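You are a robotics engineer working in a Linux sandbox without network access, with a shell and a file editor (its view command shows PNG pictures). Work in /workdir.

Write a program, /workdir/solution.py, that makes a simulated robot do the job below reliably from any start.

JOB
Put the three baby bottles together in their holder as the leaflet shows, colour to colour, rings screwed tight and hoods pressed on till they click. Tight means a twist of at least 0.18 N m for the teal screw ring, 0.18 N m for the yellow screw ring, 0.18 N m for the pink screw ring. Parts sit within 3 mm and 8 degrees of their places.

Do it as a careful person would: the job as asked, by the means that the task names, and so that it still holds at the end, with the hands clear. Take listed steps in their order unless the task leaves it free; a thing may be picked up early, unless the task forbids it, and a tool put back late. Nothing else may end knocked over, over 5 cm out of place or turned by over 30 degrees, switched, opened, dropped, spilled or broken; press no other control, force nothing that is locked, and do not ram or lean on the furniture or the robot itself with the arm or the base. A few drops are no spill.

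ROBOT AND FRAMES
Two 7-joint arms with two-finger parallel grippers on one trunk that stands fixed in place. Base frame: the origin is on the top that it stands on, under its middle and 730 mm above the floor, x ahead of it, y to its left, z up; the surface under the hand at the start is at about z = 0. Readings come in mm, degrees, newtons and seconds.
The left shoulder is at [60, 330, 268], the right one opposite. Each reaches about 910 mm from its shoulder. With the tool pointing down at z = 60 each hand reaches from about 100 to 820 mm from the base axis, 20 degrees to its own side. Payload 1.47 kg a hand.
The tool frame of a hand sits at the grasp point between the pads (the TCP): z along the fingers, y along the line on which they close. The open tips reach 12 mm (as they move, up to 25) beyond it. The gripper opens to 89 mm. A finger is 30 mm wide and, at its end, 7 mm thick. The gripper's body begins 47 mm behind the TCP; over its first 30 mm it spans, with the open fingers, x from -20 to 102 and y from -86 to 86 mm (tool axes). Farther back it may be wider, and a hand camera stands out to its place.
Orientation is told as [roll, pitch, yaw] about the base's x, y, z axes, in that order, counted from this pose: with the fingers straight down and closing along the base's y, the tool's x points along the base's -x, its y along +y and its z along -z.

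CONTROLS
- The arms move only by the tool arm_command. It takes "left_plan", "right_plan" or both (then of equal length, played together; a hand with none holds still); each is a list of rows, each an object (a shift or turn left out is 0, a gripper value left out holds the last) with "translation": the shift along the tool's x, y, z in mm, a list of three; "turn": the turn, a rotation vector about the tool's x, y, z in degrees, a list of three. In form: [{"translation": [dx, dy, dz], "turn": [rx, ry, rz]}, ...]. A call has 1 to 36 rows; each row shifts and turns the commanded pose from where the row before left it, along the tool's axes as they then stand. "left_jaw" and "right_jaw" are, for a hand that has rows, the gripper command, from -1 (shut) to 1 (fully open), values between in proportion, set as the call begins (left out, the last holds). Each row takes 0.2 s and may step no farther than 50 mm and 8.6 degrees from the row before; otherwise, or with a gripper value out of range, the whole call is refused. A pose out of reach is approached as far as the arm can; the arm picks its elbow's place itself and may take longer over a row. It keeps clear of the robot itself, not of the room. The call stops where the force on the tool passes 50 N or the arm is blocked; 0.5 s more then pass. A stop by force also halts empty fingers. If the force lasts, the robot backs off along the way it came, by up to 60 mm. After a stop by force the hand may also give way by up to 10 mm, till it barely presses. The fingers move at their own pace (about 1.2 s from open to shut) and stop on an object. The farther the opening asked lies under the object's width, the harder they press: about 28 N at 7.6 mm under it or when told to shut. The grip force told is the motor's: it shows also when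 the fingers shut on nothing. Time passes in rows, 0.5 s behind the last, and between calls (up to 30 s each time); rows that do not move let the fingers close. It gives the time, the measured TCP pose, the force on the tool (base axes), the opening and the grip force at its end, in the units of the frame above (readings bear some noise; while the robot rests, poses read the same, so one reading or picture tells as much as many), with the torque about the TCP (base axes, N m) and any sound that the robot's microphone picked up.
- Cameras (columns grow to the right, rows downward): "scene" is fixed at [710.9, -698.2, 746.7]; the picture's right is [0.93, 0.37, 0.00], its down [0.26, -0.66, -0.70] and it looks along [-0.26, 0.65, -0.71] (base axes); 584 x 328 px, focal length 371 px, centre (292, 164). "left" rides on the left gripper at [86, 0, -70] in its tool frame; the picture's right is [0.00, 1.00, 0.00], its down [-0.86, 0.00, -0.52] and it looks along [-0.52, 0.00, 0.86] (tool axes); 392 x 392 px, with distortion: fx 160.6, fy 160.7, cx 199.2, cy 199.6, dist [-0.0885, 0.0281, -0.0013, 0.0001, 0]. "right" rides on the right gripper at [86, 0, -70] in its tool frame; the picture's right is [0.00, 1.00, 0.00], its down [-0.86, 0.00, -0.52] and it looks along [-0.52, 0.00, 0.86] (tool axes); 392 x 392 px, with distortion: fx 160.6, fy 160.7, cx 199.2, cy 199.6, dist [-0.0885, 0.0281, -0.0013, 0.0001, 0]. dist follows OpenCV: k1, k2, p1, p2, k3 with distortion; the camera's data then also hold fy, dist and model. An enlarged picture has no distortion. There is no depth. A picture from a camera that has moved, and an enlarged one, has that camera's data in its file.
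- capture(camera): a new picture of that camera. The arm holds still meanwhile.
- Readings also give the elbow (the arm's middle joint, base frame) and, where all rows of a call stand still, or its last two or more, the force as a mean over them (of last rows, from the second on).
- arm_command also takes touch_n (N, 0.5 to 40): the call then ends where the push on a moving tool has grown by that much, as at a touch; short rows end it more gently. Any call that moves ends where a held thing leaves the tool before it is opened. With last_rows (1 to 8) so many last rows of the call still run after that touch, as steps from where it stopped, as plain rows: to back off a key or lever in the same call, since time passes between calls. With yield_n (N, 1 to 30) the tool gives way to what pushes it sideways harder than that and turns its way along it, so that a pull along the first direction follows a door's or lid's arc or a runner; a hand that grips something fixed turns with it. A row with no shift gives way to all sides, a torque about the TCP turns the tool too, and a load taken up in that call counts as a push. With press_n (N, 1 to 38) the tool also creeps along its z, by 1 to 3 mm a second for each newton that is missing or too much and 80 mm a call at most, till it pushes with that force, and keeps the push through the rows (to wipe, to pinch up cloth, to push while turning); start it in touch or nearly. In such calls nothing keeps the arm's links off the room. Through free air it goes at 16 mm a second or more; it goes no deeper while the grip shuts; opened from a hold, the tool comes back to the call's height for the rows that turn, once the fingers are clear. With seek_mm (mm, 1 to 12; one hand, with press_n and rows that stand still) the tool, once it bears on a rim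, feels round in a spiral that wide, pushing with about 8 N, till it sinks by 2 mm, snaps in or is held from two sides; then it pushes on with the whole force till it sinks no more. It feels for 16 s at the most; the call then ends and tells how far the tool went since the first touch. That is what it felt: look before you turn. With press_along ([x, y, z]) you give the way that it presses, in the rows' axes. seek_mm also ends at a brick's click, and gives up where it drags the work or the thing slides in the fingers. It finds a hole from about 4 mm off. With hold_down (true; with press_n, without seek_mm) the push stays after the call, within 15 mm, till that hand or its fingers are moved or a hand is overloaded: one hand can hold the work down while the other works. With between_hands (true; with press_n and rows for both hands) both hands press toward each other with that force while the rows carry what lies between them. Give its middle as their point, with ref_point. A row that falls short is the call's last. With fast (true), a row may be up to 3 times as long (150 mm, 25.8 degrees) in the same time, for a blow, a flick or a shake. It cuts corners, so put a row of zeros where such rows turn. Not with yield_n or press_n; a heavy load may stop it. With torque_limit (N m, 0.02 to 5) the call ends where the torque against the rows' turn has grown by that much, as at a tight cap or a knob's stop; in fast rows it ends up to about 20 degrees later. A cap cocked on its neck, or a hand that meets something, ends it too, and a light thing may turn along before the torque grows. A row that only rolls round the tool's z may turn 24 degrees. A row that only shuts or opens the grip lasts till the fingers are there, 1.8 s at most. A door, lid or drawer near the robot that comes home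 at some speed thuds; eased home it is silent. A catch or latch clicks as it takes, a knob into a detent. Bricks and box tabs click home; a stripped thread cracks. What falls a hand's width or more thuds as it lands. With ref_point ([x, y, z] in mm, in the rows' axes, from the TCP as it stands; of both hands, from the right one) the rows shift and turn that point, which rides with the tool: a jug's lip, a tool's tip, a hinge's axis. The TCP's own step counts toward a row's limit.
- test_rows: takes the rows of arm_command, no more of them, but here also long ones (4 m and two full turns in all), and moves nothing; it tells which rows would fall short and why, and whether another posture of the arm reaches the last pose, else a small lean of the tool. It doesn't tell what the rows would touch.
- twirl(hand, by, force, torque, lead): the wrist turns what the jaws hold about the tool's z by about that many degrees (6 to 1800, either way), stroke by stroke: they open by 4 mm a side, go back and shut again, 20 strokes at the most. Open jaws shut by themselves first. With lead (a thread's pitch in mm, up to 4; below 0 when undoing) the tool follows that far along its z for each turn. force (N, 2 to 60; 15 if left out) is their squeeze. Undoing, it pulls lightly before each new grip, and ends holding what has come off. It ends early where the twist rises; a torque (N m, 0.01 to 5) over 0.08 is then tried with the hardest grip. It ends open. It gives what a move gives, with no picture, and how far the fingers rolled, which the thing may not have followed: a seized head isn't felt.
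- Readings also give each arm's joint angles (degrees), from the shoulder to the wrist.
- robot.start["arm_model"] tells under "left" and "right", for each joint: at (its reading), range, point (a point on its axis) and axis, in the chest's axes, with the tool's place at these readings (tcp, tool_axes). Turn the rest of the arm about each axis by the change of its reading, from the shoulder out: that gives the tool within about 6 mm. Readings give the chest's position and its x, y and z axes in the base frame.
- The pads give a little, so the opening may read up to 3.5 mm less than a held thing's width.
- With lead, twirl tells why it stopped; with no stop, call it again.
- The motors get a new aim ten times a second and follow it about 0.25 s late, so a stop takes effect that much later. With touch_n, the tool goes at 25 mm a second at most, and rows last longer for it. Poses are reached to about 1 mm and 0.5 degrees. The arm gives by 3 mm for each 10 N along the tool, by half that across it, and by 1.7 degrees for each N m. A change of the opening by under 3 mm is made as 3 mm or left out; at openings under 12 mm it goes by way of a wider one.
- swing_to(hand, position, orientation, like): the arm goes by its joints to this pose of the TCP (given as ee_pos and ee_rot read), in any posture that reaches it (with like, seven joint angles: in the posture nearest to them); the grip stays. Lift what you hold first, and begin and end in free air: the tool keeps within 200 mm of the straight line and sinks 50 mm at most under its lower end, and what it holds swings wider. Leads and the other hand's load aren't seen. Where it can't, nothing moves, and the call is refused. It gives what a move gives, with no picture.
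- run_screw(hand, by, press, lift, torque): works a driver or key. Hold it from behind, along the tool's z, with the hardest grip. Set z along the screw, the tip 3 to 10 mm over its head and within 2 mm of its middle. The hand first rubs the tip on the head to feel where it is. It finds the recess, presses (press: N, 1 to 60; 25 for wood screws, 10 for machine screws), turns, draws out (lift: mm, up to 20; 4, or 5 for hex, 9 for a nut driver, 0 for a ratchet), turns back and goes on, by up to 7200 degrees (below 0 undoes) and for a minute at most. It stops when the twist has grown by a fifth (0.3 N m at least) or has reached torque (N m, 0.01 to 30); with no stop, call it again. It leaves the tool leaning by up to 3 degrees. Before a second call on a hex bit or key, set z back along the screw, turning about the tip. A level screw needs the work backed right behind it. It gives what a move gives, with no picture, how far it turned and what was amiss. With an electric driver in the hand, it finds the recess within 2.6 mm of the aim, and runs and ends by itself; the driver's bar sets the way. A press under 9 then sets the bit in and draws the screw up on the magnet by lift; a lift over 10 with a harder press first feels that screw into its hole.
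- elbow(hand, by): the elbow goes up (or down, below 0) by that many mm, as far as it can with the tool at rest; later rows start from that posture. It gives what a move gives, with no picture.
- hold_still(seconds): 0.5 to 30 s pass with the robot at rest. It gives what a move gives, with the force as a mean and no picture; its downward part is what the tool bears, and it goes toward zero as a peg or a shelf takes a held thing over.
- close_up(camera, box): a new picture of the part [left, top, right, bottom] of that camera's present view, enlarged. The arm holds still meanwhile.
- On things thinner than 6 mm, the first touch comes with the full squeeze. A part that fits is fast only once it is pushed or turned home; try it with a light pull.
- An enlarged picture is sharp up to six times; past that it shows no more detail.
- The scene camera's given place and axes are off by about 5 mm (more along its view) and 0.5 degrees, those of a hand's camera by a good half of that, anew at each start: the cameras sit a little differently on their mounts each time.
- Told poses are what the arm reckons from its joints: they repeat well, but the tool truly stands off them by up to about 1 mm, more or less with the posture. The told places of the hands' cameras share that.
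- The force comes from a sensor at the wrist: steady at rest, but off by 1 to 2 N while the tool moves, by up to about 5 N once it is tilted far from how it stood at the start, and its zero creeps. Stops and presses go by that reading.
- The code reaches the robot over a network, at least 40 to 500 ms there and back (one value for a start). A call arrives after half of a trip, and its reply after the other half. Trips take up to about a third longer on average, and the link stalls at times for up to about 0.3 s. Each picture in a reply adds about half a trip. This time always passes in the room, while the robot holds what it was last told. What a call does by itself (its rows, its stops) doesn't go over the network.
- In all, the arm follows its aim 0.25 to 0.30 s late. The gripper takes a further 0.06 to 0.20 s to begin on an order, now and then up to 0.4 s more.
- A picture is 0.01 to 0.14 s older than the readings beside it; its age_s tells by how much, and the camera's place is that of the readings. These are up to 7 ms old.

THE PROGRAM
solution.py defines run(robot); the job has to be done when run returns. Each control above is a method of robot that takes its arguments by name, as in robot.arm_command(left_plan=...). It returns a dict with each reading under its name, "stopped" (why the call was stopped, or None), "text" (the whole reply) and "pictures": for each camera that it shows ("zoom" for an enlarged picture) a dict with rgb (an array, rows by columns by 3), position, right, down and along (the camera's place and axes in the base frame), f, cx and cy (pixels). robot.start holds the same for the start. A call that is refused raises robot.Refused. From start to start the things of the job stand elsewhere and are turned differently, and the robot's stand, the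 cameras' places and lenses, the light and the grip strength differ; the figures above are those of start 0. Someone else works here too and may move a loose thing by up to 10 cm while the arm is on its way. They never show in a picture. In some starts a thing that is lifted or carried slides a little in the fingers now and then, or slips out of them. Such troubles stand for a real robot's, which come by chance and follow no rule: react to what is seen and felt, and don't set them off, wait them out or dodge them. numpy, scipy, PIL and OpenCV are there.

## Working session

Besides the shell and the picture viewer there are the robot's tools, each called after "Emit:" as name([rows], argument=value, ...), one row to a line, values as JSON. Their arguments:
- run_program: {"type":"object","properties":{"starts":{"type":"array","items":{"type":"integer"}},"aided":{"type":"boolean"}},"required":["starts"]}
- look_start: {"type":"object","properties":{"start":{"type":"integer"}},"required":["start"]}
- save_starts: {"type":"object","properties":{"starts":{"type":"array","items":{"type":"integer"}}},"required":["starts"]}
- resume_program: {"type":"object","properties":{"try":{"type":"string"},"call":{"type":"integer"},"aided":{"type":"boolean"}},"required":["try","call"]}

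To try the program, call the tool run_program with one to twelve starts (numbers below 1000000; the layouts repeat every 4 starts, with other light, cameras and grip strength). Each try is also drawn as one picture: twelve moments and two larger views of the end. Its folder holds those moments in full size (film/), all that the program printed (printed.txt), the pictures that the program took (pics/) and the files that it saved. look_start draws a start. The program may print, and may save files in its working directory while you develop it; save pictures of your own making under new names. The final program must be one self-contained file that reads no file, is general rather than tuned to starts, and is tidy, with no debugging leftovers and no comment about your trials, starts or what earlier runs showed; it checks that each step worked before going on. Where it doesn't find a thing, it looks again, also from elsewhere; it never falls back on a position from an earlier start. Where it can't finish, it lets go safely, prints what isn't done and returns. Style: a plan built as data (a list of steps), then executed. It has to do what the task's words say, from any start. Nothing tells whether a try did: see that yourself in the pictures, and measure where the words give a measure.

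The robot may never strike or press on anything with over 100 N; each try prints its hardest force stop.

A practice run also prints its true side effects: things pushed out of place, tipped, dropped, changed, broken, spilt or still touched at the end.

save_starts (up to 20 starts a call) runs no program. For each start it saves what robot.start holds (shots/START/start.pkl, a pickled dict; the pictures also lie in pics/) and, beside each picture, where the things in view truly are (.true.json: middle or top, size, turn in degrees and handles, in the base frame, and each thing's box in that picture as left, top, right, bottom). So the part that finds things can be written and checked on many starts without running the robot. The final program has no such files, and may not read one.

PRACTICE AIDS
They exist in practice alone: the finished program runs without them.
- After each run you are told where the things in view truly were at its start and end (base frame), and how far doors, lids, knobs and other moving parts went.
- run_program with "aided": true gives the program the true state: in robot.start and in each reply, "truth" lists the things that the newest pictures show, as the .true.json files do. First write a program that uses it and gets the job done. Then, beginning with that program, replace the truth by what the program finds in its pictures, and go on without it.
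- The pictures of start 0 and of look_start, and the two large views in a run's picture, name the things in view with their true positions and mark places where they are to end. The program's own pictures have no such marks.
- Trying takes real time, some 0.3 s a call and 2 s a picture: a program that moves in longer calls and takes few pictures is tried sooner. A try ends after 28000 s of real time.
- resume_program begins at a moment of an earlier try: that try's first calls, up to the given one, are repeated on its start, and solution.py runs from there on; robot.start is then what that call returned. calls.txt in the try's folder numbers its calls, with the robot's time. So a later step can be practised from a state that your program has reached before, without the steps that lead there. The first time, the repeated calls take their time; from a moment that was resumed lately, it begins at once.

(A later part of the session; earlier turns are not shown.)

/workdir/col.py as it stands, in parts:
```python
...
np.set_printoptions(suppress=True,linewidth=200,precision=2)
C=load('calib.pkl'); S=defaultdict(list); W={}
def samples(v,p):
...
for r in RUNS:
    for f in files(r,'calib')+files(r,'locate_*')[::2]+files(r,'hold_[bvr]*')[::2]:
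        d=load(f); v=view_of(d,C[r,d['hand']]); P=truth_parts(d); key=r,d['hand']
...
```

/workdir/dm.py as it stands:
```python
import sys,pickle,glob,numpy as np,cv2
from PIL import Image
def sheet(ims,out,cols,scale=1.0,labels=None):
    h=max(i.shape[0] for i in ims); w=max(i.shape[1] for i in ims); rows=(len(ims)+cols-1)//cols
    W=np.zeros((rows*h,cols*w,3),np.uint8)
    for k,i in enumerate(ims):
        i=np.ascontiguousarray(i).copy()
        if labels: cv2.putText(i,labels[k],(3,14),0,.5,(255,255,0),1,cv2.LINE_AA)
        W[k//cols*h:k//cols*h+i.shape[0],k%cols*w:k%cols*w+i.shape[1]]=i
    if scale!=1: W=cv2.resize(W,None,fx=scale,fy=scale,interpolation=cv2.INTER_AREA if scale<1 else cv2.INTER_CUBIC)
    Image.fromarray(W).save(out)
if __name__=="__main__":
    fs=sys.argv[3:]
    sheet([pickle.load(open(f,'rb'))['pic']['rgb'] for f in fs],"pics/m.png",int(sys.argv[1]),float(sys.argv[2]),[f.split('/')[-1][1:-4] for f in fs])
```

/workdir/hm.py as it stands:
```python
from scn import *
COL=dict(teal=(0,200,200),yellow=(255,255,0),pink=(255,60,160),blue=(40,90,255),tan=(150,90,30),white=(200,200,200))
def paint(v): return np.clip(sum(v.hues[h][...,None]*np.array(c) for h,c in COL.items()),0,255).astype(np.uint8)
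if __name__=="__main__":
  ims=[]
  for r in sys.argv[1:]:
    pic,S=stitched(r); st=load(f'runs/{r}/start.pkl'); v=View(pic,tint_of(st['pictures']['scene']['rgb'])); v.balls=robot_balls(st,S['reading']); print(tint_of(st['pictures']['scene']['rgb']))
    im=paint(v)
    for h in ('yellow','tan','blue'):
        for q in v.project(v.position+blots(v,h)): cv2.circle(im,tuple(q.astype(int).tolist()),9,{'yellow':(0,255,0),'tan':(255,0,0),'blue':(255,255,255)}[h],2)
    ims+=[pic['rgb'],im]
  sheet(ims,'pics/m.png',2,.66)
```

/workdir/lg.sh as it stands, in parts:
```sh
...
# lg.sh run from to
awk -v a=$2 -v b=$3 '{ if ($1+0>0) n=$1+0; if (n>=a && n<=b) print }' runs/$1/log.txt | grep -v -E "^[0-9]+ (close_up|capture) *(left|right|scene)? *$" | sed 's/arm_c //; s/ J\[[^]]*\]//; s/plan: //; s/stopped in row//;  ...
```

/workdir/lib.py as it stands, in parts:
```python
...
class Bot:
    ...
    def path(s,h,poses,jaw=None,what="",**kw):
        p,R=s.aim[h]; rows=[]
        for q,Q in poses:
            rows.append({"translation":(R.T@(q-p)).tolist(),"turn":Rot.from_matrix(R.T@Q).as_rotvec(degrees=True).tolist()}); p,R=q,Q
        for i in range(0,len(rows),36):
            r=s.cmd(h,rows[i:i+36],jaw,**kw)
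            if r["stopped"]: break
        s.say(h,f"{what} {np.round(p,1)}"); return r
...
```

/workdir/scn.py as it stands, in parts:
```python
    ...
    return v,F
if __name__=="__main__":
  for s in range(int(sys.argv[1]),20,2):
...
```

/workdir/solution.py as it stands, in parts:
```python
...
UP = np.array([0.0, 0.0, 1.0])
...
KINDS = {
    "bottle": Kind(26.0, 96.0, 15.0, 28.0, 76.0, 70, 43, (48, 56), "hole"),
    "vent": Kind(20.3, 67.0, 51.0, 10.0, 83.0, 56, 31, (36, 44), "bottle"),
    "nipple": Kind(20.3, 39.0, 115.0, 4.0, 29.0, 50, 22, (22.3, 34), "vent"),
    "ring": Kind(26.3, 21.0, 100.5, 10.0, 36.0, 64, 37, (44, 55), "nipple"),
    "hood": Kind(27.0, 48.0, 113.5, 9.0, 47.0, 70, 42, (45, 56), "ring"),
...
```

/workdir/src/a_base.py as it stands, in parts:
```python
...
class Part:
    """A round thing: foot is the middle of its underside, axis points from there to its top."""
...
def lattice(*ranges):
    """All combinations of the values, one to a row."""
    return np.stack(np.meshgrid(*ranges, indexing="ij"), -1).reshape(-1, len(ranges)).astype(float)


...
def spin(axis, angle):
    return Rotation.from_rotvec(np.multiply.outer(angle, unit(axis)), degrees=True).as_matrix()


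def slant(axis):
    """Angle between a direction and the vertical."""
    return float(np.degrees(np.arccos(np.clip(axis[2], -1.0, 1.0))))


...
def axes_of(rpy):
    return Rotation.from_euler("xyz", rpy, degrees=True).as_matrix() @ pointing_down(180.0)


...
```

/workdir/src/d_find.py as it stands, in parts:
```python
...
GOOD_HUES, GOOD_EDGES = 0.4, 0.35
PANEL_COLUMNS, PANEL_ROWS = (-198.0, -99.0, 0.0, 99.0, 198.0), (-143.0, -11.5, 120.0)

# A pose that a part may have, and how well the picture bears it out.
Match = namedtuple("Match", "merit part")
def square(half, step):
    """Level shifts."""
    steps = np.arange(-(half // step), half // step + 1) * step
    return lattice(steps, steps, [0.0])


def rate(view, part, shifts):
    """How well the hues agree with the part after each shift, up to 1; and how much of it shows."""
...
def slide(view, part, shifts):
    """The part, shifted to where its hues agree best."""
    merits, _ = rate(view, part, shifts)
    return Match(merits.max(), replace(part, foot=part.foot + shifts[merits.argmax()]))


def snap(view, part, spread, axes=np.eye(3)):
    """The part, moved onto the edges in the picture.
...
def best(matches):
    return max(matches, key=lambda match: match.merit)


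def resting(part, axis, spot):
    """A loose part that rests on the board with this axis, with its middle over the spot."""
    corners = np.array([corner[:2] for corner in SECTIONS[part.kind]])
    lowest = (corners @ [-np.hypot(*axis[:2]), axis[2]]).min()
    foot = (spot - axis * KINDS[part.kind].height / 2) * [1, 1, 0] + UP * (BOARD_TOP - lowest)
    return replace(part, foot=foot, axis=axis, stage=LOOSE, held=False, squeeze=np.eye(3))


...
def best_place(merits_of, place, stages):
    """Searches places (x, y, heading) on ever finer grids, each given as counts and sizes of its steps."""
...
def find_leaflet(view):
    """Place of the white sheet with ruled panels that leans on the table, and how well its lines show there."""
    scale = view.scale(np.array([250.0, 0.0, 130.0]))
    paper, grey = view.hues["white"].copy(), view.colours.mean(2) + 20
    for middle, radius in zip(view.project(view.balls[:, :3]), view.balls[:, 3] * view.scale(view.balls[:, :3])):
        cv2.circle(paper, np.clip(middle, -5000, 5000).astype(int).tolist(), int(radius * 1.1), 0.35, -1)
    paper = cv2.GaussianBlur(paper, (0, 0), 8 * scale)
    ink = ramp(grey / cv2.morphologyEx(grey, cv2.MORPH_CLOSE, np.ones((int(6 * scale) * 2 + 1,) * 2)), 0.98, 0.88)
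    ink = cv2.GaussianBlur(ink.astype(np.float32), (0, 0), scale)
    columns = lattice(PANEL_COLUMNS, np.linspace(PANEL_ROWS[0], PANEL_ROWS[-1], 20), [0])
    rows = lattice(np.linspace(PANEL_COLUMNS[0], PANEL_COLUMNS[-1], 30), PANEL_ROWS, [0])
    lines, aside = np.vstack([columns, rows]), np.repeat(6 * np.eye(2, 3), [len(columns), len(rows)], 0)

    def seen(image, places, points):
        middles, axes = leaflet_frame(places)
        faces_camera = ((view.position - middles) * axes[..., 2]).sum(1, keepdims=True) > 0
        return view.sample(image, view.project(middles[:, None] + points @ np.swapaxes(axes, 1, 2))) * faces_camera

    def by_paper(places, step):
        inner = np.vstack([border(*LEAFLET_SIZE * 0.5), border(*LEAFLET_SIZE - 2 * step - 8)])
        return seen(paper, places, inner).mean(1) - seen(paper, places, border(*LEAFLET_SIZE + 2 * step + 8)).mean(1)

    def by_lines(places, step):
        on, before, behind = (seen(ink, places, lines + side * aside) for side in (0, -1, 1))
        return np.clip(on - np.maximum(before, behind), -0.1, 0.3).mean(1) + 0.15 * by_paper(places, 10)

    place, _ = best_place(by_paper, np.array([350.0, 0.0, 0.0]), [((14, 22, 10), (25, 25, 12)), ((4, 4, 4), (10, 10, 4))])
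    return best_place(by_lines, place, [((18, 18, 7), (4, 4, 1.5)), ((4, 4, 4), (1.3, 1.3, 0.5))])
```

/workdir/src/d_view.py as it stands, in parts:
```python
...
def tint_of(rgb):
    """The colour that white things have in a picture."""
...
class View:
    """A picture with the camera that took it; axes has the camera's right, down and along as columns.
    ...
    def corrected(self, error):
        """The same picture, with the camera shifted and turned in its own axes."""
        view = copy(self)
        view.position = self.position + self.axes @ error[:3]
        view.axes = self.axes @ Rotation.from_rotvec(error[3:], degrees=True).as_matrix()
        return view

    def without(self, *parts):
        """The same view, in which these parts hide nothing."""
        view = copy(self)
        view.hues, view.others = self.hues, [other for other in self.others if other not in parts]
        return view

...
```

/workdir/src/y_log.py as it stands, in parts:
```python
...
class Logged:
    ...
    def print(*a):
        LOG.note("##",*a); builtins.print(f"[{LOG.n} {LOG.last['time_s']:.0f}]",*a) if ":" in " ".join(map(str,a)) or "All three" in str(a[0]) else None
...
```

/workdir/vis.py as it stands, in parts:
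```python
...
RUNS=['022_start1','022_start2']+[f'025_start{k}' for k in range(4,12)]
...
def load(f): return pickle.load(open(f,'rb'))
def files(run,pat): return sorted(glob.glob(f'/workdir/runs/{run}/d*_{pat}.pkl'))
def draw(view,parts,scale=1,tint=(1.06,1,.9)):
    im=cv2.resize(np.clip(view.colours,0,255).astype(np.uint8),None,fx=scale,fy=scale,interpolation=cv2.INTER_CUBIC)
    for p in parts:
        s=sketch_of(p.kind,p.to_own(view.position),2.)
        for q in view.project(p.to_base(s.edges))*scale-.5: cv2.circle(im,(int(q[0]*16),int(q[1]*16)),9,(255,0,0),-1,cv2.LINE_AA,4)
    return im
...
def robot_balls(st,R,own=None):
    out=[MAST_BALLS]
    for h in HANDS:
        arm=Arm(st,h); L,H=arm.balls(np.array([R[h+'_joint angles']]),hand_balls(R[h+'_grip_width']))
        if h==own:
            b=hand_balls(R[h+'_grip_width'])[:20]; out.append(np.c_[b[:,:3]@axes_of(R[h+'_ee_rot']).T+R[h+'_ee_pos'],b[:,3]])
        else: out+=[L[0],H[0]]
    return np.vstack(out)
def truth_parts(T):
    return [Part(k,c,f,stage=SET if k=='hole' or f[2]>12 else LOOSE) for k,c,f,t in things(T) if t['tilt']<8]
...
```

View /workdir/pics/m.png

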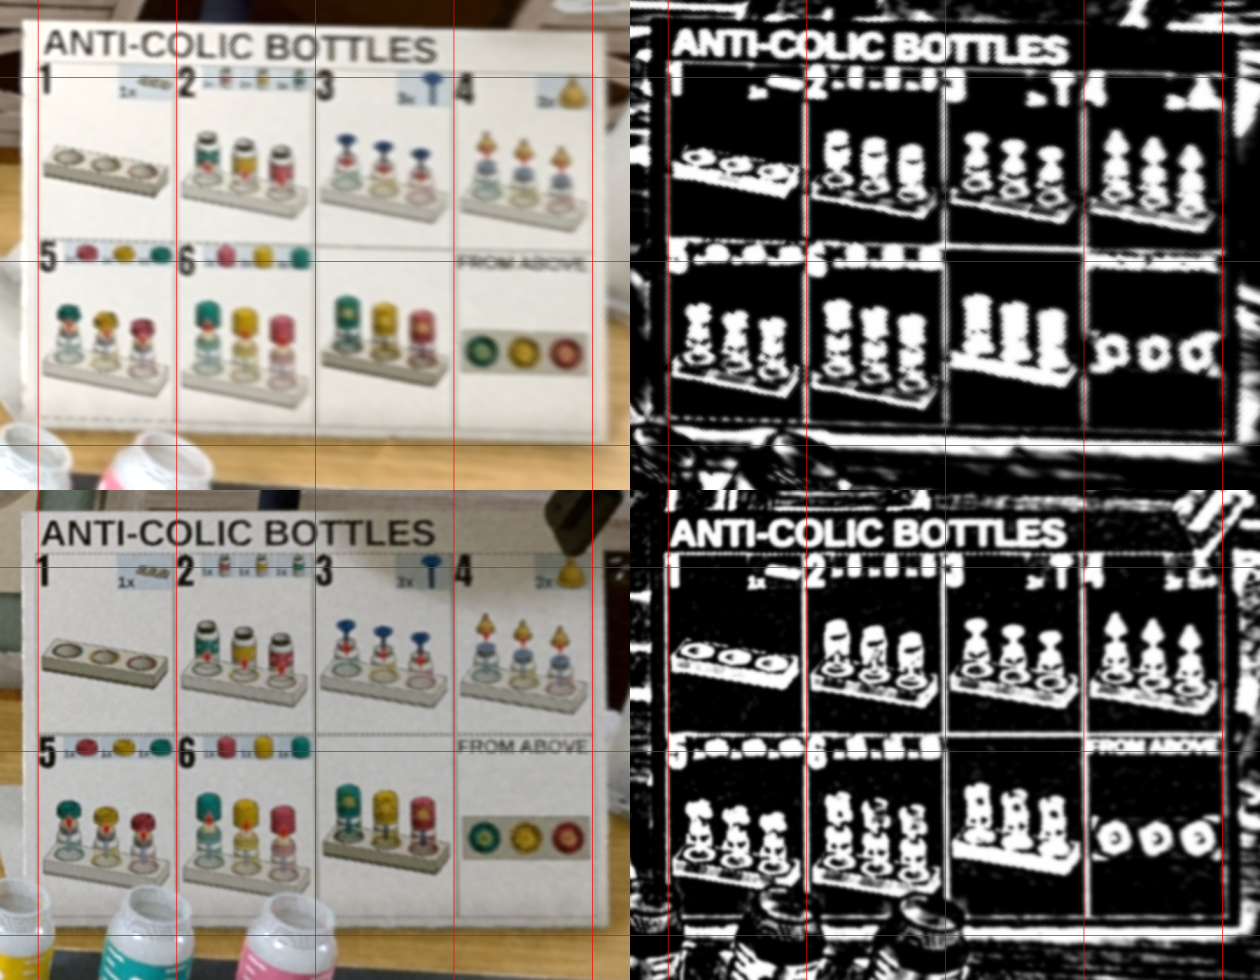

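```bash
cd /workdir; python3 - <<'E'
s=open('src/d_find.py').read()
s=s.replace('PANEL_COLUMNS, PANEL_ROWS = (-198.0, -99.0, 0.0, 99.0, 198.0), (-143.0, -11.5, 120.0)\n','''# The print on the leaflet, from its middle: the rules between the panels; the rows of headings; blank rows.
RULES, INKED_ROWS, BLANK_ROWS = (-198, -99, 0, 99, 198), (134, 112, -19), (148, 86, -4, -45, -136)
''')
a=s.index("    columns = lattice(PANEL"); b=s.index("    def seen")
s=s[:a]+'''    rules, across = lattice(RULES, np.linspace(-140, 120, 16), [0]), np.linspace(-190, 190, 25)
    contrasts = [(rules, np.vstack([rules - [6, 0, 0], rules + [6, 0, 0]])),
                 (lattice(across, INKED_ROWS, [0]), lattice(across, BLANK_ROWS, [0]))]

'''+s[b:]
a=s.index("    def by_lines"); b=s.index("    place, _ = best_place(by_paper")
s=s[:a]+'''    def by_print(places, step):
        return 0.3 * by_paper(places, 10) + sum(seen(ink, places, inked).mean(1) - seen(ink, places, blank).mean(1)
                                                for inked, blank in contrasts)

'''+s[b:]
s=s.replace("best_place(by_lines","best_place(by_print").replace("how well its lines show there","how well its print shows there")
open('src/d_find.py','w').write(s)
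E
(python3 scn.py 0 > /tmp/o0 2>&1 &  python3 scn.py 1 > /tmp/o1 2>&1; wait); cat /tmp/o0 /tmp/o1 | sed 's/\[9.. 335\]//'
```

```text
0  n 18 off [-8. -0.] resid 8 min 0.58 leaf [-2. -2.  0.] 0.70 t 1.2 2.5 [] []
2  n 18 off [-0.  6.] resid 10 min 0.53 leaf [ 1. -2.  0.] 0.54 t 1.1 2.6 [] []
4  n 17 off [ 14. -12.] resid 18 min 0.56 leaf [ 3. -3. -1.] 0.55 t 1.1 2.6 [] ['yellow hole']
6  n 18 off [10. -0.] resid 7 min 0.65 leaf [7. 2. 1.] 0.84 t 1.2 3.4 [] []
8  n 18 off [-2. 16.] resid 14 min 0.53 leaf [  4. -23.   0.] 0.54 t 1.3 2.7 [] []
10  n 18 off [-5. -4.] resid 10 min 0.54 leaf [-2. -1.  0.] 0.63 t 1.3 2.9 [] []
12  n 18 off [4. 1.] resid 8 min 0.56 leaf [ 4. -2.  0.] 0.56 t 1.3 3.0 [] []
14  n 18 off [4. 3.] resid 9 min 0.48 leaf [-1. -2. -2.] 0.54 t 1.2 2.8 [] []
16  n 18 off [  3. -22.] resid 5 min 0.56 leaf [ 2. -3.  0.] 0.64 t 1.4 3.1 [] []
18  n 18 off [-6. -2.] resid 5 min 0.60 leaf [-8. -5.  0.] 0.85 t 1.3 3.3 [] []
022_start1  n 18 off [-16.  13.] resid 7 min 0.73 leaf [-1.  1.  0.] 0.92 t 1.2 3.9 [] []
025_start4  n 18 off [ 14. -17.] resid 12 min 0.68 leaf [11. -5.  1.] 0.79 t 1.2 3.2 [] []
025_start6  n 18 off [ 9. -1.] resid 6 min 0.90 leaf [11.  6.  0.] 0.97 t 1.2 3.5 [] []
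025_start8  n 18 off [-3. 14.] resid 6 min 0.78 leaf [ 5. -2.  0.] 0.74 t 1.1 2.7 [] []
025_start10  n 18 off [-4. -4.] resid 3 min 0.86 leaf [-4. -2. -1.] 0.84 t 1.1 3.5 [] []
1  n 18 off [-16.  14.] resid 9 min 0.53 leaf [2. 4. 2.] 0.57 t 1.4 3.1 [] []
3  n 18 off [-1.  1.] resid 8 min 0.52 leaf [-5.  1.  2.] 0.67 t 1.3 2.8 [] []
5  n 18 off [-11.   5.] resid 11 min 0.43 leaf [  2. -24.   1.] 0.60 t 1.3 2.2 [] []
7  n 18 off [  6. -11.] resid 6 min 0.45 leaf [ 4. 23.  2.] 0.59 t 1.2 2.7 [] []
9  n 18 off [ 2. 10.] resid 5 min 0.53 leaf [-10.  -0.   2.] 0.64 t 1.3 3.1 [] []
11  n 18 off [-3.  1.] resid 6 min 0.65 leaf [ 5. -7.  0.] 0.63 t 1.3 3.0 [] []
13  n 18 off [6. 6.] resid 10 min 0.48 leaf [ 4. -2.  1.] 0.56 t 1.3 2.6 [] []
15  n 18 off [-7. -8.] resid 5 min 0.40 leaf [-0. 26.  2.] 0.51 t 1.3 2.7 [] []
17  n 18 off [4. 4.] resid 7 min 0.55 leaf [-7.  4. -1.] 0.59 t 1.3 2.8 [] []
19  n 17 off [ 6. -2.] resid 15 min 0.57 leaf [7. 2. 1.] 0.68 t 1.4 3.3 [] ['yellow hole']
022_start2  n 18 off [-1.  4.] resid 5 min 0.75 leaf [ 5. -2.  0.] 0.73 t 1.3 3.5 [] []
025_start5  n 18 off [-11.   3.] resid 4 min 0.59 leaf [-1. -1.  1.] 0.69 t 1.3 3.1 [] []
025_start7  n 18 off [  7. -11.] resid 4 min 0.59 leaf [3. 3. 1.] 0.72 t 1.2 3.5 [] []
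025_start9  n 18 off [ 2. 10.] resid 3 min 0.73 leaf [-0.  3.  0.] 0.87 t 1.1 3.4 [] []
025_start11  n 18 off [-4.  1.] resid 6 min 0.81 leaf [ 6. -7.  0.] 0.68 t 1.2 3.7 [] []
```

```bash
cd /workdir; for r in runs/02[25]_*; do echo == $r; grep -E "^##.*:" $r/log.txt | cut -c1-190 | head -14; done; for r in runs/025_start{5,6,7,8,9,10,11,4}; do grep -B3 -E "^##.*does not go" $r/log.txt | sed 's/arm_c //; s/ J\[[^]]*\]//; s/plan: //; s/stopped in row//; s/the force on the tool.*/TOUCH/' | cut -c1-170; done | head -60
```

```text
== runs/022_start1
## set the teal ring on: the teal ring does not go onto the teal nipple
## search: teal ring from [437. 402.  10.] to [433.0, -68.0, 204.0] tilt 0 yaw 0.0 [193.0, 214.0]
## set the teal ring on: the teal ring does not go onto the teal nipple
## search: teal ring from [437. 402.  10.] to [433.0, -68.0, 203.0] tilt 0 yaw 0.0 [192.0, 213.0]
## set the teal ring on: the teal ring does not go onto the teal nipple
## search: teal ring from [437. 402.  10.] to [432.0, -68.0, 205.0] tilt 0 yaw 0.0 [194.0, 216.0]
## Not done: set the teal ring on; screw the teal ring down; tighten the teal ring; set the yellow ring on; screw the yellow ring down; tighten the yellow ring; set the pink ring on; screw t
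## real: 472 s, cpu 8 s
== runs/022_start2
## slide: yellow ring [ 0.6  1.3 -1.7] tilt 0
## slide: yellow ring [-0.9 -1.3  1.9] tilt 0
## set the pink ring on: the pink ring does not go onto the pink nipple
## search: pink ring from [200. 154.  10.] to [342.0, -5.0, 203.0] tilt 0 yaw -15.0 [192.0, 213.0]
## set the pink ring on: the pink ring does not go onto the pink nipple
## search: teal vent unseen
## search: yellow vent unseen
## search: pink ring from [200. 154.  10.] to [342.0, -6.0, 203.0] tilt 0 yaw -30.0 [192.0, 213.0]
## slide: pink hood [ 0.4  1.  -1.7] tilt 0
## real: 1178 s, cpu 16 s
== runs/025_start10
## fit the nipple (yellow): the yellow nipple does not go onto the yellow vent
## search: yellow nipple from [140.  94.  10.] to [406.0, -66.0, 220.0] tilt 0 yaw 59.0 [200.0, 239.0]
## fit the nipple (pink): the pink nipple does not go onto the pink vent
## search: pink nipple from [ 80. 154.  10.] to [343.0, -4.0, 219.0] tilt 1 yaw 60.0 [199.0, 239.0]
## set the pink hood on: the pink hood does not go onto the pink ring
## search: pink hood from [204. 278.   9.] to [343.0, -6.0, 207.0] tilt 0 yaw -75.0 [183.0, 231.0]
## real: 1453 s, cpu 20 s
== runs/025_start11
## fit the bottle (yellow): the yellow bottle does not go onto the yellow hole
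## search: yellow bottle from [ 382. -255.    9.] to [441.0, 128.0, 202.0] tilt 0 yaw 129.0 [154.0, 250.0]
## fit the bottle (yellow): the yellow bottle does not go onto the yellow hole
## search: yellow bottle from [ 382. -255.    9.] to [443.0, 130.0, 203.0] tilt 0 yaw 129.0 [154.0, 251.0]
## slide: yellow nipple [0.4 0.1 4.7] tilt 0
## slide: teal ring [ 0.1 -0.9  5.8] tilt 0
## real: 1212 s, cpu 19 s
== runs/025_start4
## fit the vent (yellow): the right hand stopped: stopped in row 2 (right hand): the held thing left the tool; the commanded pose is now the measured one
## search: yellow vent from [ 492. -338.   10.] to [440.0, -38.0, 85.0] tilt 0 yaw 91.0 [51.0, 118.0]
## fit the nipple (pink): the pink nipple does not go onto the pink vent
## search: pink nipple from [366. 348.  10.] to [439.0, 50.0, 219.0] tilt 0 yaw 30.0 [199.0, 239.0]
## set the pink ring on: the pink ring does not go onto the pink nipple
## search: pink ring from [451. 262.  10.] to [438.0, 51.0, 205.0] tilt 0 yaw -45.0 [194.0, 215.0]
## real: 1265 s, cpu 20 s
== runs/025_start5
## fit the bottle (yellow): the yellow bottle does not go onto the yellow hole
## search: yellow bottle from [ 380. -368.    9.] to [430.0, 17.0, 203.0] tilt 0 yaw 135.0 [154.0, 251.0]
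## fit the vent (yellow): the right hand stopped: stopped in row 3 (right hand): the held thing left the tool; the commanded pose is now the measured one
## search: vent from [ 489. -282.   10.] to [600.0, -196.0, 22.0] tilt 75 yaw -163.0 [-8.0, 52.0]
## fit the vent (pink): the pink vent is not to be seen
## fit the vent (pink): the pink vent is not to be seen
## fit the vent (pink): the pink vent is not to be seen
## Not done: fit the vent (pink); fit the nipple (teal); fit the nipple (yellow); fit the nipple (pink); set the teal ring on; screw the teal ring down; tighten the teal ring; set the yellow
## real: 227 s, cpu 6 s
== runs/025_start6
## fit the nipple (teal): the teal nipple does not go onto the teal vent
## search: teal nipple from [200.  34.  10.] to [465.0, -128.0, 220.0] tilt 1 yaw 121.0 [200.0, 240.0]
## fit the nipple (teal): the teal nipple does not go onto the teal vent
## search: teal nipple from [200.  34.  10.] to [465.0, -128.0, 220.0] tilt 1 yaw 121.0 [200.0, 240.0]
## set the teal hood on: the teal hood is not where it was
## search: teal hood from [324. 157.   9.] to [363.0, 124.0, 33.0] tilt 0 yaw 45.0 [9.0, 57.0]
## set the teal hood on: the teal hood does not go onto the teal ring
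## search: teal hood from [363. 124.   9.] to [464.0, -129.0, 208.0] tilt 0 yaw -30.0 [184.0, 232.0]
## real: 1265 s, cpu 22 s
== runs/025_start7
## fit the nipple (pink): the left hand stopped: stopped in row 2 (left hand): the held thing left the tool; the commanded pose is now the measured one
## fit the nipple (pink): the pink nipple has slipped out of the fingers
## fit the nipple (pink): the pink nipple has slipped out of the fingers
## Not done: fit the nipple (pink); set the teal ring on; screw the teal ring down; tighten the teal ring; set the yellow ring on; screw the yellow ring down; tighten the yellow ring; set th
## real: 360 s, cpu 9 s
== runs/025_start8
## fit the bottle (teal): the teal bottle does not go onto the teal hole
## search: teal bottle from [ 382. -337.    9.] to [440.0, -124.0, 203.0] tilt 0 yaw 135.0 [154.0, 251.0]
## fit the nipple (pink): the fingers did not shut on the nipple
## fit the nipple (pink): the nipple is not where it was
## search: nipple from [366. 348.  10.] to [340.0, 257.0, 29.0] tilt 0 yaw 81.0 [9.0, 48.0]
## real: 1397 s, cpu 20 s
== runs/025_start9
## fit the bottle (teal): the teal bottle does not go onto the teal hole
## search: teal bottle from [ 379. -283.    9.] to [434.0, -69.0, 203.0] tilt 0 yaw 135.0 [155.0, 251.0]
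## fit the bottle (teal): the teal bottle does not go onto the teal hole
## search: teal bottle from [ 379. -283.    9.] to [434.0, -69.0, 203.0] tilt 0 yaw 135.0 [155.0, 251.0]
## fit the bottle (pink): the pink bottle does not go onto the pink hole
## search: pink bottle from [ 379. -198.    9.] to [429.0, 104.0, 202.0] tilt 0 yaw 120.0 [154.0, 250.0]
## set the yellow hood on: the yellow hood does not go onto the yellow ring
## search: yellow hood from [528. 318.   9.] to [432.0, 16.0, 207.0] tilt 0 yaw -29.0 [182.0, 231.0]
## set the pink hood on: the pink hood does not go onto the pink ring
## search: pink hood from [527. 403.   9.] to [429.0, 103.0, 207.0] tilt 0 yaw -59.0 [182.0, 231.0]
## set the pink hood on: the pink hood does not go onto the pink ring
## search: pink hood from [527. 403.   9.] to [429.0, 103.0, 207.0] tilt 0 yaw -59.0 [183.0, 231.0]
## real: 1515 s, cpu 20 s
61 [74] r {1} p[429.9,17.6,209.3] r[0.2,-0.1,134.8] F[-0.3,0.0,-0.2] M0.0 w52.0 g22.8  
62 [78] r {9,touch_n: 5} p[429.8,17.6,124.8] r[0.3,-0.1,134.8] F[0.0,0.1,0.0] M0.01 w52.0 g22.3  
63 [80] r {13,touch_n: 3} p[429.9,17.5,114.8] r[0.3,0.0,134.8] F[-0.1,-0.5,0.6] M0.01 w52.0 g22.1  6 (right hand): TOUCH
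## fit the bottle (yellow): the yellow bottle does not go onto the yellow hole
164 [194] r {1} p[464.7,-128.0,169.9] r[-0.1,0.2,180.0] F[-0.2,0.1,-0.1] M-0.01 w23.9 g4.6  
165 [196] r {2,touch_n: 5} p[464.8,-128.2,154.3] r[-0.1,0.2,180.0] F[0.1,0.2,0.0] M-0.01 w23.9 g5.1  
166 [197] r {5,touch_n: 3} p[465.3,-127.5,147.5] r[-0.2,0.2,180.0] F[0.1,0.1,0.3] M0.01 w23.9 g4.7  5 (right hand): TOUCH
## fit the nipple (teal): the teal nipple does not go onto the teal vent
--
176 [204] r {2,touch_n: 5} p[464.4,-127.0,154.5] r[-0.1,0.2,180.0] F[0.0,0.1,0.2] M0.0 w23.9 g4.1  
177 [205] r {1} p[465.3,-127.1,154.4] r[-0.2,0.2,180.0] F[0.1,0.0,0.1] M-0.01 w23.9 g4.6  
178 [207] r {5,touch_n: 3} p[465.6,-127.0,147.5] r[-0.1,0.2,180.0] F[0.0,0.2,0.4] M0.0 w23.9 g4.5  5 (right hand): TOUCH
## fit the nipple (teal): the teal nipple does not go onto the teal vent
--
440 [601] l {1} p[465.1,-128.2,224.2] r[-0.3,-0.3,-179.8] F[-0.3,0.3,-0.4] M-0.01 w49.1 g17.1  
441 [603] l {5,touch_n: 5} p[464.7,-128.2,176.3] r[0.2,-0.3,-179.8] F[-0.3,0.3,-0.4] M0.0 w53.5 g28.0  
442 [605] l {7,touch_n: 3} p[464.6,-128.0,167.9] r[0.2,-0.3,-179.9] F[-0.4,0.3,0.4] M0.01 w53.5 g28.1  5 (left hand): TOUCH
## set the teal hood on: the teal hood does not go onto the teal ring
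45 [67] r {2,touch_n: 5} p[437.9,-123.6,124.4] r[0.2,0.0,135.1] F[-0.3,0.1,-0.4] M-0.01 w51.8 g22.9  
46 [68] r {1} p[438.7,-123.2,124.4] r[0.1,0.0,135.1] F[-0.4,0.2,-0.5] M-0.01 w51.8 g23.0  
47 [70] r {13,touch_n: 3} p[438.3,-123.1,114.8] r[0.1,0.0,135.1] F[-0.1,0.1,-0.2] M0.0 w51.8 g22.9  5 (right hand): TOUCH
## fit the bottle (teal): the teal bottle does not go onto the teal hole
43 [65] r {1} p[433.9,-68.6,140.4] r[-0.3,0.2,134.9] F[0.2,0.3,-0.3] M-0.02 w52.0 g22.4  
44 [67] r {2,touch_n: 5} p[433.3,-68.9,124.6] r[-0.2,0.2,134.9] F[0.2,0.3,-0.1] M0.0 w52.0 g22.5  
45 [69] r {13,touch_n: 3} p[433.5,-68.6,114.6] r[-0.2,0.2,134.9] F[-0.3,-0.2,0.7] M-0.02 w52.0 g22.3  6 (right hand): TOUCH
## fit the bottle (teal): the teal bottle does not go onto the teal hole
--
54 [78] r {1} p[433.2,-68.7,140.5] r[-0.3,0.2,134.9] F[0.1,0.0,-0.4] M0.0 w52.0 g22.8  
55 [80] r {2,touch_n: 5} p[433.0,-68.8,124.8] r[-0.2,0.2,134.9] F[0.1,-0.2,0.0] M0.0 w52.0 g22.1  
56 [82] r {13,touch_n: 3} p[433.1,-68.7,114.2] r[-0.3,0.2,134.9] F[0.3,0.0,-0.3] M-0.02 w52.0 g22.4  5 (right hand): TOUCH
## fit the bottle (teal): the teal bottle does not go onto the teal hole
--
101 [155] r {1} p[429.0,103.9,209.4] r[0.1,0.0,135.1] F[0.3,0.2,-0.4] M-0.01 w50.4 g21.7  
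102 [160] r {9,touch_n: 5} p[429.0,104.4,125.6] r[0.1,0.0,135.1] F[0.3,0.3,-0.1] M-0.01 w50.4 g21.5  
103 [162] r {13,touch_n: 3} p[428.8,104.4,115.1] r[0.2,0.0,135.1] F[0.0,-0.3,0.5] M0.0 w50.4 g22.1  6 (right hand): TOUCH
## fit the bottle (pink): the pink bottle does not go onto the pink hole
--
461 [812] l {6,touch_n: 5} p[432.5,16.1,177.5] r[0.1,0.0,60.0] F[0.5,0.0,0.0] M-0.01 w53.6 g27.9  
462 [814] l {1} p[432.4,16.1,177.4] r[0.1,0.0,60.0] F[0.5,0.0,0.0] M0.0 w53.6 g27.8  
463 [816] l {7,touch_n: 3} p[432.3,16.2,165.4] r[0.1,0.0,60.0] F[0.5,0.0,0.7] M-0.01 w53.6 g27.8  6 (left hand): TOUCH
## set the yellow hood on: the yellow hood does not go onto the yellow ring
--
506 [880] l {6,touch_n: 5} p[428.6,103.6,177.3] r[0.1,0.0,90.2] F[0.1,-0.3,0.0] M0.0 w53.6 g27.7  
507 [881] l {1} p[429.2,102.9,177.4] r[0.1,0.0,90.2] F[0.4,-0.1,0.0] M0.0 w53.6 g28.1  
508 [883] l {7,touch_n: 3} p[429.5,102.7,165.7] r[0.1,0.0,90.2] F[0.2,-0.1,0.8] M0.0 w53.6 g27.6  7 (left hand): TOUCH
## set the pink hood on: the pink hood does not go onto the pink ring
--
520 [898] l {1} p[429.2,102.0,176.5] r[0.1,-0.2,90.0] F[0.1,0.0,-0.2] M0.0 w53.6 g27.8  
521 [899] l {1} p[428.4,102.8,176.4] r[0.1,-0.2,90.0] F[0.3,0.1,-0.2] M0.0 w53.6 g27.7  
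522 [901] l {7,touch_n: 3} p[429.3,102.4,168.5] r[0.1,-0.2,90.0] F[-0.1,-0.1,0.5] M0.0 w53.6 g28.1  5 (left hand): TOUCH
## set the pink hood on: the pink hood does not go onto the pink ring
195 [284] r {6,touch_n: 5} p[404.5,-65.4,154.6] r[0.0,-0.2,-179.8] F[-0.1,-0.9,-0.2] M0.01 w24.4 g5.4  
196 [285] r {1} p[405.6,-65.7,154.4] r[0.0,-0.2,-179.8] F[-0.1,-0.8,0.0] M0.01 w24.4 g5.4  
197 [286] r {5,touch_n: 3} p[405.9,-65.4,147.5] r[0.0,-0.3,-179.8] F[0.0,-0.8,0.1] M0.01 w24.4 g5.4  5 (right hand): TOUCH
## fit the nipple (yellow): the yellow nipple does not go onto the yellow vent
--
228 [331] r {6,touch_n: 5} p[343.8,-5.2,154.0] r[0.2,0.0,-74.9] F[0.3,-1.1,-0.3] M0.01 w24.4 g5.3  
229 [332] r {1} p[342.6,-4.9,154.3] r[0.3,0.0,-74.9] F[0.3,-0.8,-0.3] M0.01 w24.4 g5.1  
230 [333] r {5,touch_n: 3} p[343.1,-4.8,147.8] r[0.3,0.0,-74.9] F[0.3,-0.8,-0.4] M0.01 w24.9 g7.8  4 (right hand): TOUCH
## fit the nipple (pink): the pink nipple does not go onto the pink vent
```

```bash
cd /workdir; cat >> src/d_find.py <<'E'


def verdict(view, match):
    """Joins the support by edges with that by hues; above 1 the part is taken to be there."""
    hues, _ = rate(view, match.part, np.zeros((1, 3)))
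    return Match(min(match.merit / GOOD_EDGES, hues[0] / GOOD_HUES), match.part)


def fit_resting(view, part, reach):
    """Fits a part that rests within reach of where it is thought to be."""
    near = slide(view, slide(view, part, square(reach, 3.0)).part, square(3, 1.0)).part
    if part.upright:
        starts = [near] + [part] * bool(np.linalg.norm(near.foot - part.foot) < 6)
        return verdict(view, best(snap(view, start, (3, 3, 0.3, 0, 0, 0, 0)) for start in starts))
    turned = [resting(part, spin(UP, turn) @ part.axis, near.middle) for turn in np.arange(-30.0, 31.0, 10.0)]
    starts = sorted((slide(view, pose, square(6, 1.5)) for pose in turned), key=lambda match: -match.merit)[:3]
    return verdict(view, best(snap(view, start.part, (3, 3, 1.5, 3, 3, 6, 0)) for start in starts))


def fit_seated(view, part):
    """Fits a part that has been set on another, and may have caught somewhat higher."""
    matches = [snap(view, replace(part, foot=part.foot + UP * lift), (1.5, 1.5, 1.5, 2, 2, 0, 0)) for lift in (0, 4, 8, 12)]
    return verdict(view, best([Match(matches[0].merit + 0.04, matches[0].part), *matches]))


def fit_held(view, part, axes):
    """Fits a part that is between the jaws of a tool with these axes, and may have slid or tipped there."""
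    slid = slide(view, part, lattice(np.arange(-6, 7, 2), [0], np.arange(-4, 15, 2)) @ axes.T).part
    matches = [snap(view, start, (2, 1, 3, 0.7, 2.5, 0, 2.5), axes) for start in (part, slid)]
    return verdict(view, best([Match(matches[0].merit + 0.02, matches[0].part), *matches]))
E
cat > acc3.py <<'E'
from vis import *
from collections import defaultdict
CAL=load('calib.pkl'); rng=np.random.default_rng(0); R=defaultdict(list)
def setup(run,f,st):
    d=load(f); h=d['hand']; tint=tint_of(load([g for g in files(run,'calib') if load(g)['hand']==h][0])['pic']['rgb']) if (run,h) not in TINT else TINT[run,h]; TINT[run,h]=tint
    v=View(d['pic'],tint).corrected(np.array(CAL[run,h])[:6]); v.balls=robot_balls(st,d['reading'],h); P=truth_parts(d['truth'])
    tcp=np.array(d['reading'][h+'_ee_pos']); ax=axes_of(d['reading'][h+'_ee_rot']); w=d['reading'][h+'_grip_width']
    for p in P:
        if p.kind!='hole' and np.linalg.norm(p.foot+UP*KINDS[p.kind].grip-tcp)<12 and w<KINDS[p.kind].width[1]+1 and w<KINDS[p.kind].wide-3:
            p.held=True; p.stage=LOOSE
            p.squeeze=np.eye(3)+np.outer(ax[:,1],ax[:,1])*({'nipple':w/30.8,'hood':min(1,w/53.5),'vent':.975}.get(p.kind,1)-1)
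    v.others=P
    c=[p for p in P if p.kind==d['kind'] and np.linalg.norm(p.foot-d['guess'])<25]
    return d,v,(min(c,key=lambda p:np.linalg.norm(p.foot-d['guess'])) if c else None),tcp,ax
TINT={}
if __name__=="__main__":
  for run in RUNS[int(sys.argv[1])::2]:
    st=load(f'runs/{run}/start.pkl')
    for f in (files(run,'locate_*')+files(run,'hold_*'))[int(sys.argv[2])::3]:
        d,v,p,tcp,ax=setup(run,f,st); t=time.time()
        if p is None:
            g=Part(d['kind'],d['colour'],d['guess']); m=fit_resting(v,g,20); print('absent',f,round(m.merit,2)); continue
        v=v.without(p)
        if 'hold' in f: name='hold'; m=fit_held(v,replace(p,foot=p.foot+ax@(rng.normal(size=3)*[1,.3,1]-[0,0,5*(rng.random()<.3)])),ax)
        elif d['placed'] and p.kind!='hole' and not any(q.held for q in v.others): name='seat'; m=fit_seated(v,replace(p,foot=p.foot+rng.normal(size=3)*[.7,.7,0]-UP*rng.choice([0,0,3,6,9])))
        else: name='base' if d['placed'] else 'near' if tcp[2]<p.foot[2]+KINDS[p.kind].grip+5 else 'loose'; m=fit_resting(v,replace(p,foot=p.foot+rng.normal(size=3)*[1,1,0]*(5 if name=='loose' else 1.5)),20 if name=='loose' else 9)
        e=m.part.foot-p.foot; hu=rate(v,m.part,np.zeros((1,3)))
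        R[name,p.kind].append(np.r_[e,slant(m.part.axis),m.merit,hu[0],hu[1],time.time()-t])
        if np.linalg.norm(e[:2])>2.5 or abs(e[2])>2 or m.merit<1: print(f[5:],p,e.round(1),'tilt %.1f m %.2f hue %.2f shown %.2f'%(slant(m.part.axis),m.merit,hu[0][0],hu[1]))
  pickle.dump(dict(R),open(f'/tmp/acc{sys.argv[1]}.pkl','wb'))
E
cat > accs.py <<'E'
from vis import *
A=[load(f'/tmp/acc{k}.pkl') for k in (0,1)]
for k in sorted(set(A[0])|set(A[1])):
    E=np.array(A[0].get(k,[])+A[1].get(k,[])); print(k,len(E),'mean',E[:,:3].mean(0).round(1),'sd',E[:,:3].std(0).round(2),'tilt %.1f'%E[:,3].max(),'merit min %.2f med %.2f'%(E[:,4].min(),np.median(E[:,4])),'hue min %.2f med %.2f'%(E[:,5].min(),np.median(E[:,5])),'shown %.2f'%E[:,6].min(),'t %.2f'%E[:,7].mean())
E
python3 -c "
import pickle; c=pickle.load(open('calib.pkl','rb')); print(list(c.items())[:2])"
(python3 acc3.py 0 0 > /tmp/o0 2>&1 &  python3 acc3.py 1 0 > /tmp/o1 2>&1; wait); cat /tmp/o0 /tmp/o1; python3 accs.py
```

```text
[(('022_start1', 'left'), array([-1.03251216, -1.48889675,  2.7172233 , -0.08513013,  0.01040741,
        0.03739087])), (('022_start1', 'right'), array([-0.47328624,  1.21076521, -4.74893053, -0.15673499, -0.04606374,
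       -0.0175398 ]))]
dir/runs/022_start1/d0117_locate_bottle.pkl yellow bottle [-1.4 -2.8 -0. ] tilt 0.0 m 0.44 hue 0.81 shown 1.00
dir/runs/022_start1/d0192_hold_nipple.pkl nipple [ 0.5 -0.6 -0.8] tilt 0.9 m 0.57 hue 0.23 shown 0.90
dir/runs/025_start4/d0114_locate_bottle.pkl yellow bottle [-5.  -5.7  0. ] tilt 0.0 m 0.29 hue 0.92 shown 1.00
dir/runs/025_start4/d0129_locate_bottle.pkl yellow bottle [-5.6 -2.2  0. ] tilt 0.0 m 0.35 hue 0.88 shown 1.00
dir/runs/025_start6/d0120_locate_bottle.pkl yellow bottle [-10.8   0.7  -0. ] tilt 0.0 m 0.40 hue 0.83 shown 0.95
dir/runs/025_start6/d0058_hold_bottle.pkl yellow bottle [ 1.2  1.9 -4.9] tilt 0.6 m 1.29 hue 0.87 shown 0.99
dir/runs/025_start6/d0241_hold_ring.pkl teal ring [ 1.3 -0.4 -2.2] tilt 0.6 m 1.56 hue 0.96 shown 0.95
dir/runs/025_start6/d0515_hold_hood.pkl pink hood [-6.7  2.  -5.1] tilt 0.1 m 1.36 hue 0.85 shown 1.00
dir/runs/025_start8/d0109_locate_bottle.pkl teal bottle [-7.1 -3.4  0. ] tilt 0.0 m 0.33 hue 0.93 shown 1.00
dir/runs/025_start8/d0228_hold_nipple.pkl nipple [ 0.8  0.1 -0.8] tilt 0.9 m 0.19 hue 0.08 shown 0.89
dir/runs/025_start10/d0128_locate_bottle.pkl yellow bottle [-0.6 -3.3  0. ] tilt 0.0 m 0.57 hue 0.69 shown 1.00
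dir/runs/025_start10/d0064_hold_bottle.pkl yellow bottle [ 0.6 -1.4  2.5] tilt 1.5 m 1.29 hue 0.63 shown 1.00
dir/runs/025_start10/d0226_hold_nipple.pkl nipple [-1.3  3.2  7.3] tilt 0.7 m 1.14 hue 0.46 shown 0.85
dir/runs/022_start2/d0124_locate_bottle.pkl yellow bottle [-9.7 -0.4  0. ] tilt 0.0 m 0.43 hue 0.90 shown 0.97
dir/runs/022_start2/d0169_hold_nipple.pkl nipple [-0.7 -0.  -2.9] tilt 2.1 m 1.63 hue 0.65 shown 0.89
dir/runs/022_start2/d0352_hold_ring.pkl pink ring [-0.8 -1.3 -2.4] tilt 1.0 m 1.40 hue 0.95 shown 0.95
dir/runs/025_start5/d0106_locate_bottle.pkl teal bottle [-2.3 -2.3 -0. ] tilt 0.0 m 0.45 hue 0.82 shown 1.00
dir/runs/025_start7/d0153_hold_nipple.pkl nipple [ 1.2 -0.1 -0.9] tilt 0.7 m 0.44 hue 0.17 shown 0.90
dir/runs/025_start9/d0146_locate_bottle.pkl yellow bottle [-6.8 -5.7 -0. ] tilt 0.0 m 0.27 hue 0.93 shown 1.00
dir/runs/025_start9/d0183_hold_nipple.pkl nipple [-0.3 -0.  -1. ] tilt 0.6 m 0.53 hue 0.21 shown 0.89
dir/runs/025_start11/d0166_locate_bottle.pkl pink bottle [-6.8  5.1 -0. ] tilt 0.0 m 0.31 hue 0.96 shown 1.00
dir/runs/025_start11/d0206_hold_nipple.pkl nipple [-0.1  0.7 -0.7] tilt 0.9 m 0.47 hue 0.19 shown 0.89
dir/runs/025_start11/d0229_hold_nipple.pkl nipple [1.4 0.4 0. ] tilt 0.3 m 0.39 hue 0.15 shown 0.90
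('base', 'bottle') 12 mean [-4.7 -1.7 -0. ] sd [3.61 2.87 0.02] tilt 0.0 merit min 0.27 med 0.42 hue min 0.69 med 0.86 shown 0.95 t 0.10
('base', 'hole') 12 mean [0.1 0.  0.1] sd [0.3  0.45 0.04] tilt 0.0 merit min 1.06 med 1.72 hue min 0.74 med 0.94 shown 0.98 t 0.09
('base', 'nipple') 10 mean [ 0.5  0.2 -0.1] sd [0.42 0.41 0.02] tilt 0.0 merit min 1.36 med 1.50 hue min 0.72 med 0.94 shown 1.00 t 0.08
('base', 'ring') 8 mean [ 0.2  0.  -0. ] sd [0.51 0.5  0.02] tilt 0.0 merit min 1.50 med 1.58 hue min 0.70 med 0.71 shown 0.92 t 0.10
('base', 'vent') 11 mean [ 0.4  0.1 -0.1] sd [0.43 0.57 0.01] tilt 0.0 merit min 1.60 med 1.83 hue min 1.00 med 1.00 shown 1.00 t 0.09
('hold', 'bottle') 22 mean [ 0.4 -0.3 -0.3] sd [0.41 0.67 1.2 ] tilt 1.5 merit min 1.29 med 1.60 hue min 0.63 med 0.82 shown 0.99 t 0.12
('hold', 'hood') 16 mean [-0.3  0.2 -1.1] sd [1.77 0.69 1.07] tilt 1.3 merit min 1.36 med 2.04 hue min 0.83 med 0.90 shown 1.00 t 0.08
('hold', 'nipple') 20 mean [ 0.4  0.2 -0.4] sd [0.79 0.8  1.84] tilt 2.1 merit min 0.19 med 1.35 hue min 0.08 med 0.54 shown 0.85 t 0.07
('hold', 'ring') 16 mean [ 0.2  0.1 -0.8] sd [0.6  0.69 0.65] tilt 1.0 merit min 1.40 med 1.67 hue min 0.77 med 0.98 shown 0.92 t 0.09
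('hold', 'vent') 20 mean [-0.3  0.3 -1. ] sd [0.7  0.52 0.57] tilt 1.3 merit min 1.65 med 1.85 hue min 0.93 med 0.98 shown 1.00 t 0.08
('loose', 'bottle') 13 mean [ 0.1 -0.5 -0.1] sd [0.56 0.44 0.07] tilt 0.0 merit min 1.68 med 1.85 hue min 0.85 med 0.87 shown 1.00 t 0.12
('loose', 'hood') 8 mean [-0.2  0.2  0. ] sd [0.63 0.51 0.04] tilt 0.0 merit min 2.20 med 2.32 hue min 0.92 med 0.97 shown 1.00 t 0.07
('loose', 'nipple') 12 mean [ 0.3 -0.1 -0. ] sd [0.71 0.53 0.03] tilt 0.0 merit min 1.80 med 2.02 hue min 0.90 med 0.95 shown 1.00 t 0.07
('loose', 'ring') 8 mean [ 0.2 -0.1 -0.1] sd [0.55 0.39 0.04] tilt 0.0 merit min 1.85 med 1.95 hue min 0.83 med 0.95 shown 1.00 t 0.07
('loose', 'vent') 9 mean [ 0.4 -0.3 -0. ] sd [0.61 0.62 0.02] tilt 0.0 merit min 2.12 med 2.24 hue min 1.00 med 1.00 shown 1.00 t 0.07
('near', 'bottle') 7 mean [ 0.7 -0.6 -0.1] sd [0.52 0.71 0.17] tilt 0.0 merit min 1.45 med 1.76 hue min 0.83 med 0.90 shown 1.00 t 0.12
('near', 'hood') 8 mean [ 0.1  0.2 -0.1] sd [0.68 0.42 0.04] tilt 0.0 merit min 1.59 med 1.81 hue min 0.86 med 0.96 shown 1.00 t 0.09
('near', 'nipple') 7 mean [ 0.8  0.1 -0.1] sd [1.2  0.52 0.04] tilt 0.0 merit min 1.71 med 1.89 hue min 0.75 med 0.84 shown 1.00 t 0.09
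('near', 'ring') 7 mean [ 0.1  0.2 -0.3] sd [0.44 0.57 0.08] tilt 0.0 merit min 1.63 med 1.75 hue min 0.94 med 0.99 shown 1.00 t 0.09
('near', 'vent') 10 mean [ 0.6 -0.7 -0.1] sd [0.47 0.72 0.04] tilt 0.0 merit min 1.60 med 1.84 hue min 1.00 med 1.00 shown 1.00 t 0.08
('seat', 'bottle') 12 mean [ 0.3 -0.   0.1] sd [0.35 0.5  0.36] tilt 0.4 merit min 1.38 med 1.55 hue min 0.71 med 0.79 shown 0.88 t 0.19
('seat', 'hood') 13 mean [ 0.2  0.2 -0.7] sd [0.5  0.51 0.56] tilt 1.3 merit min 1.34 med 1.80 hue min 0.79 med 0.87 shown 1.00 t 0.14
('seat', 'nipple') 10 mean [ 0.6 -0.1 -0.3] sd [0.48 0.55 0.4 ] tilt 0.2 merit min 1.91 med 1.99 hue min 0.77 med 0.91 shown 1.00 t 0.14
('seat', 'ring') 27 mean [ 0.3  0.1 -0.8] sd [0.57 0.53 0.47] tilt 2.5 merit min 1.52 med 1.73 hue min 0.70 med 0.93 shown 0.87 t 0.15
('seat', 'vent') 9 mean [ 0.1 -0.1 -1. ] sd [0.51 0.38 0.2 ] tilt 0.8 merit min 1.86 med 2.05 hue min 1.00 med 1.00 shown 1.00 t 0.13
```

```bash
cd /workdir; cat > /tmp/s7.py <<'E'
import sys; sys.path.insert(0,'/workdir')
from acc3 import *
from hm import paint
ims=[]
for f in sys.argv[1:]:
    run=f.split('/')[0]; st=load(f'runs/{run}/start.pkl'); d,v,p,tcp,ax=setup(run,'runs/'+f+'.pkl',st)
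    ims+=[draw(v,[p]),paint(v)]
sheet(ims,'/workdir/pics/m.png',4,1)
E
python3 /tmp/s7.py 025_start8/d0228_hold_nipple 025_start11/d0229_hold_nipple 025_start10/d0226_hold_nipple 025_start6/d0515_hold_hood 025_start6/d0058_hold_bottle 025_start6/d0120_locate_bottle
```

```text
(no output)
```

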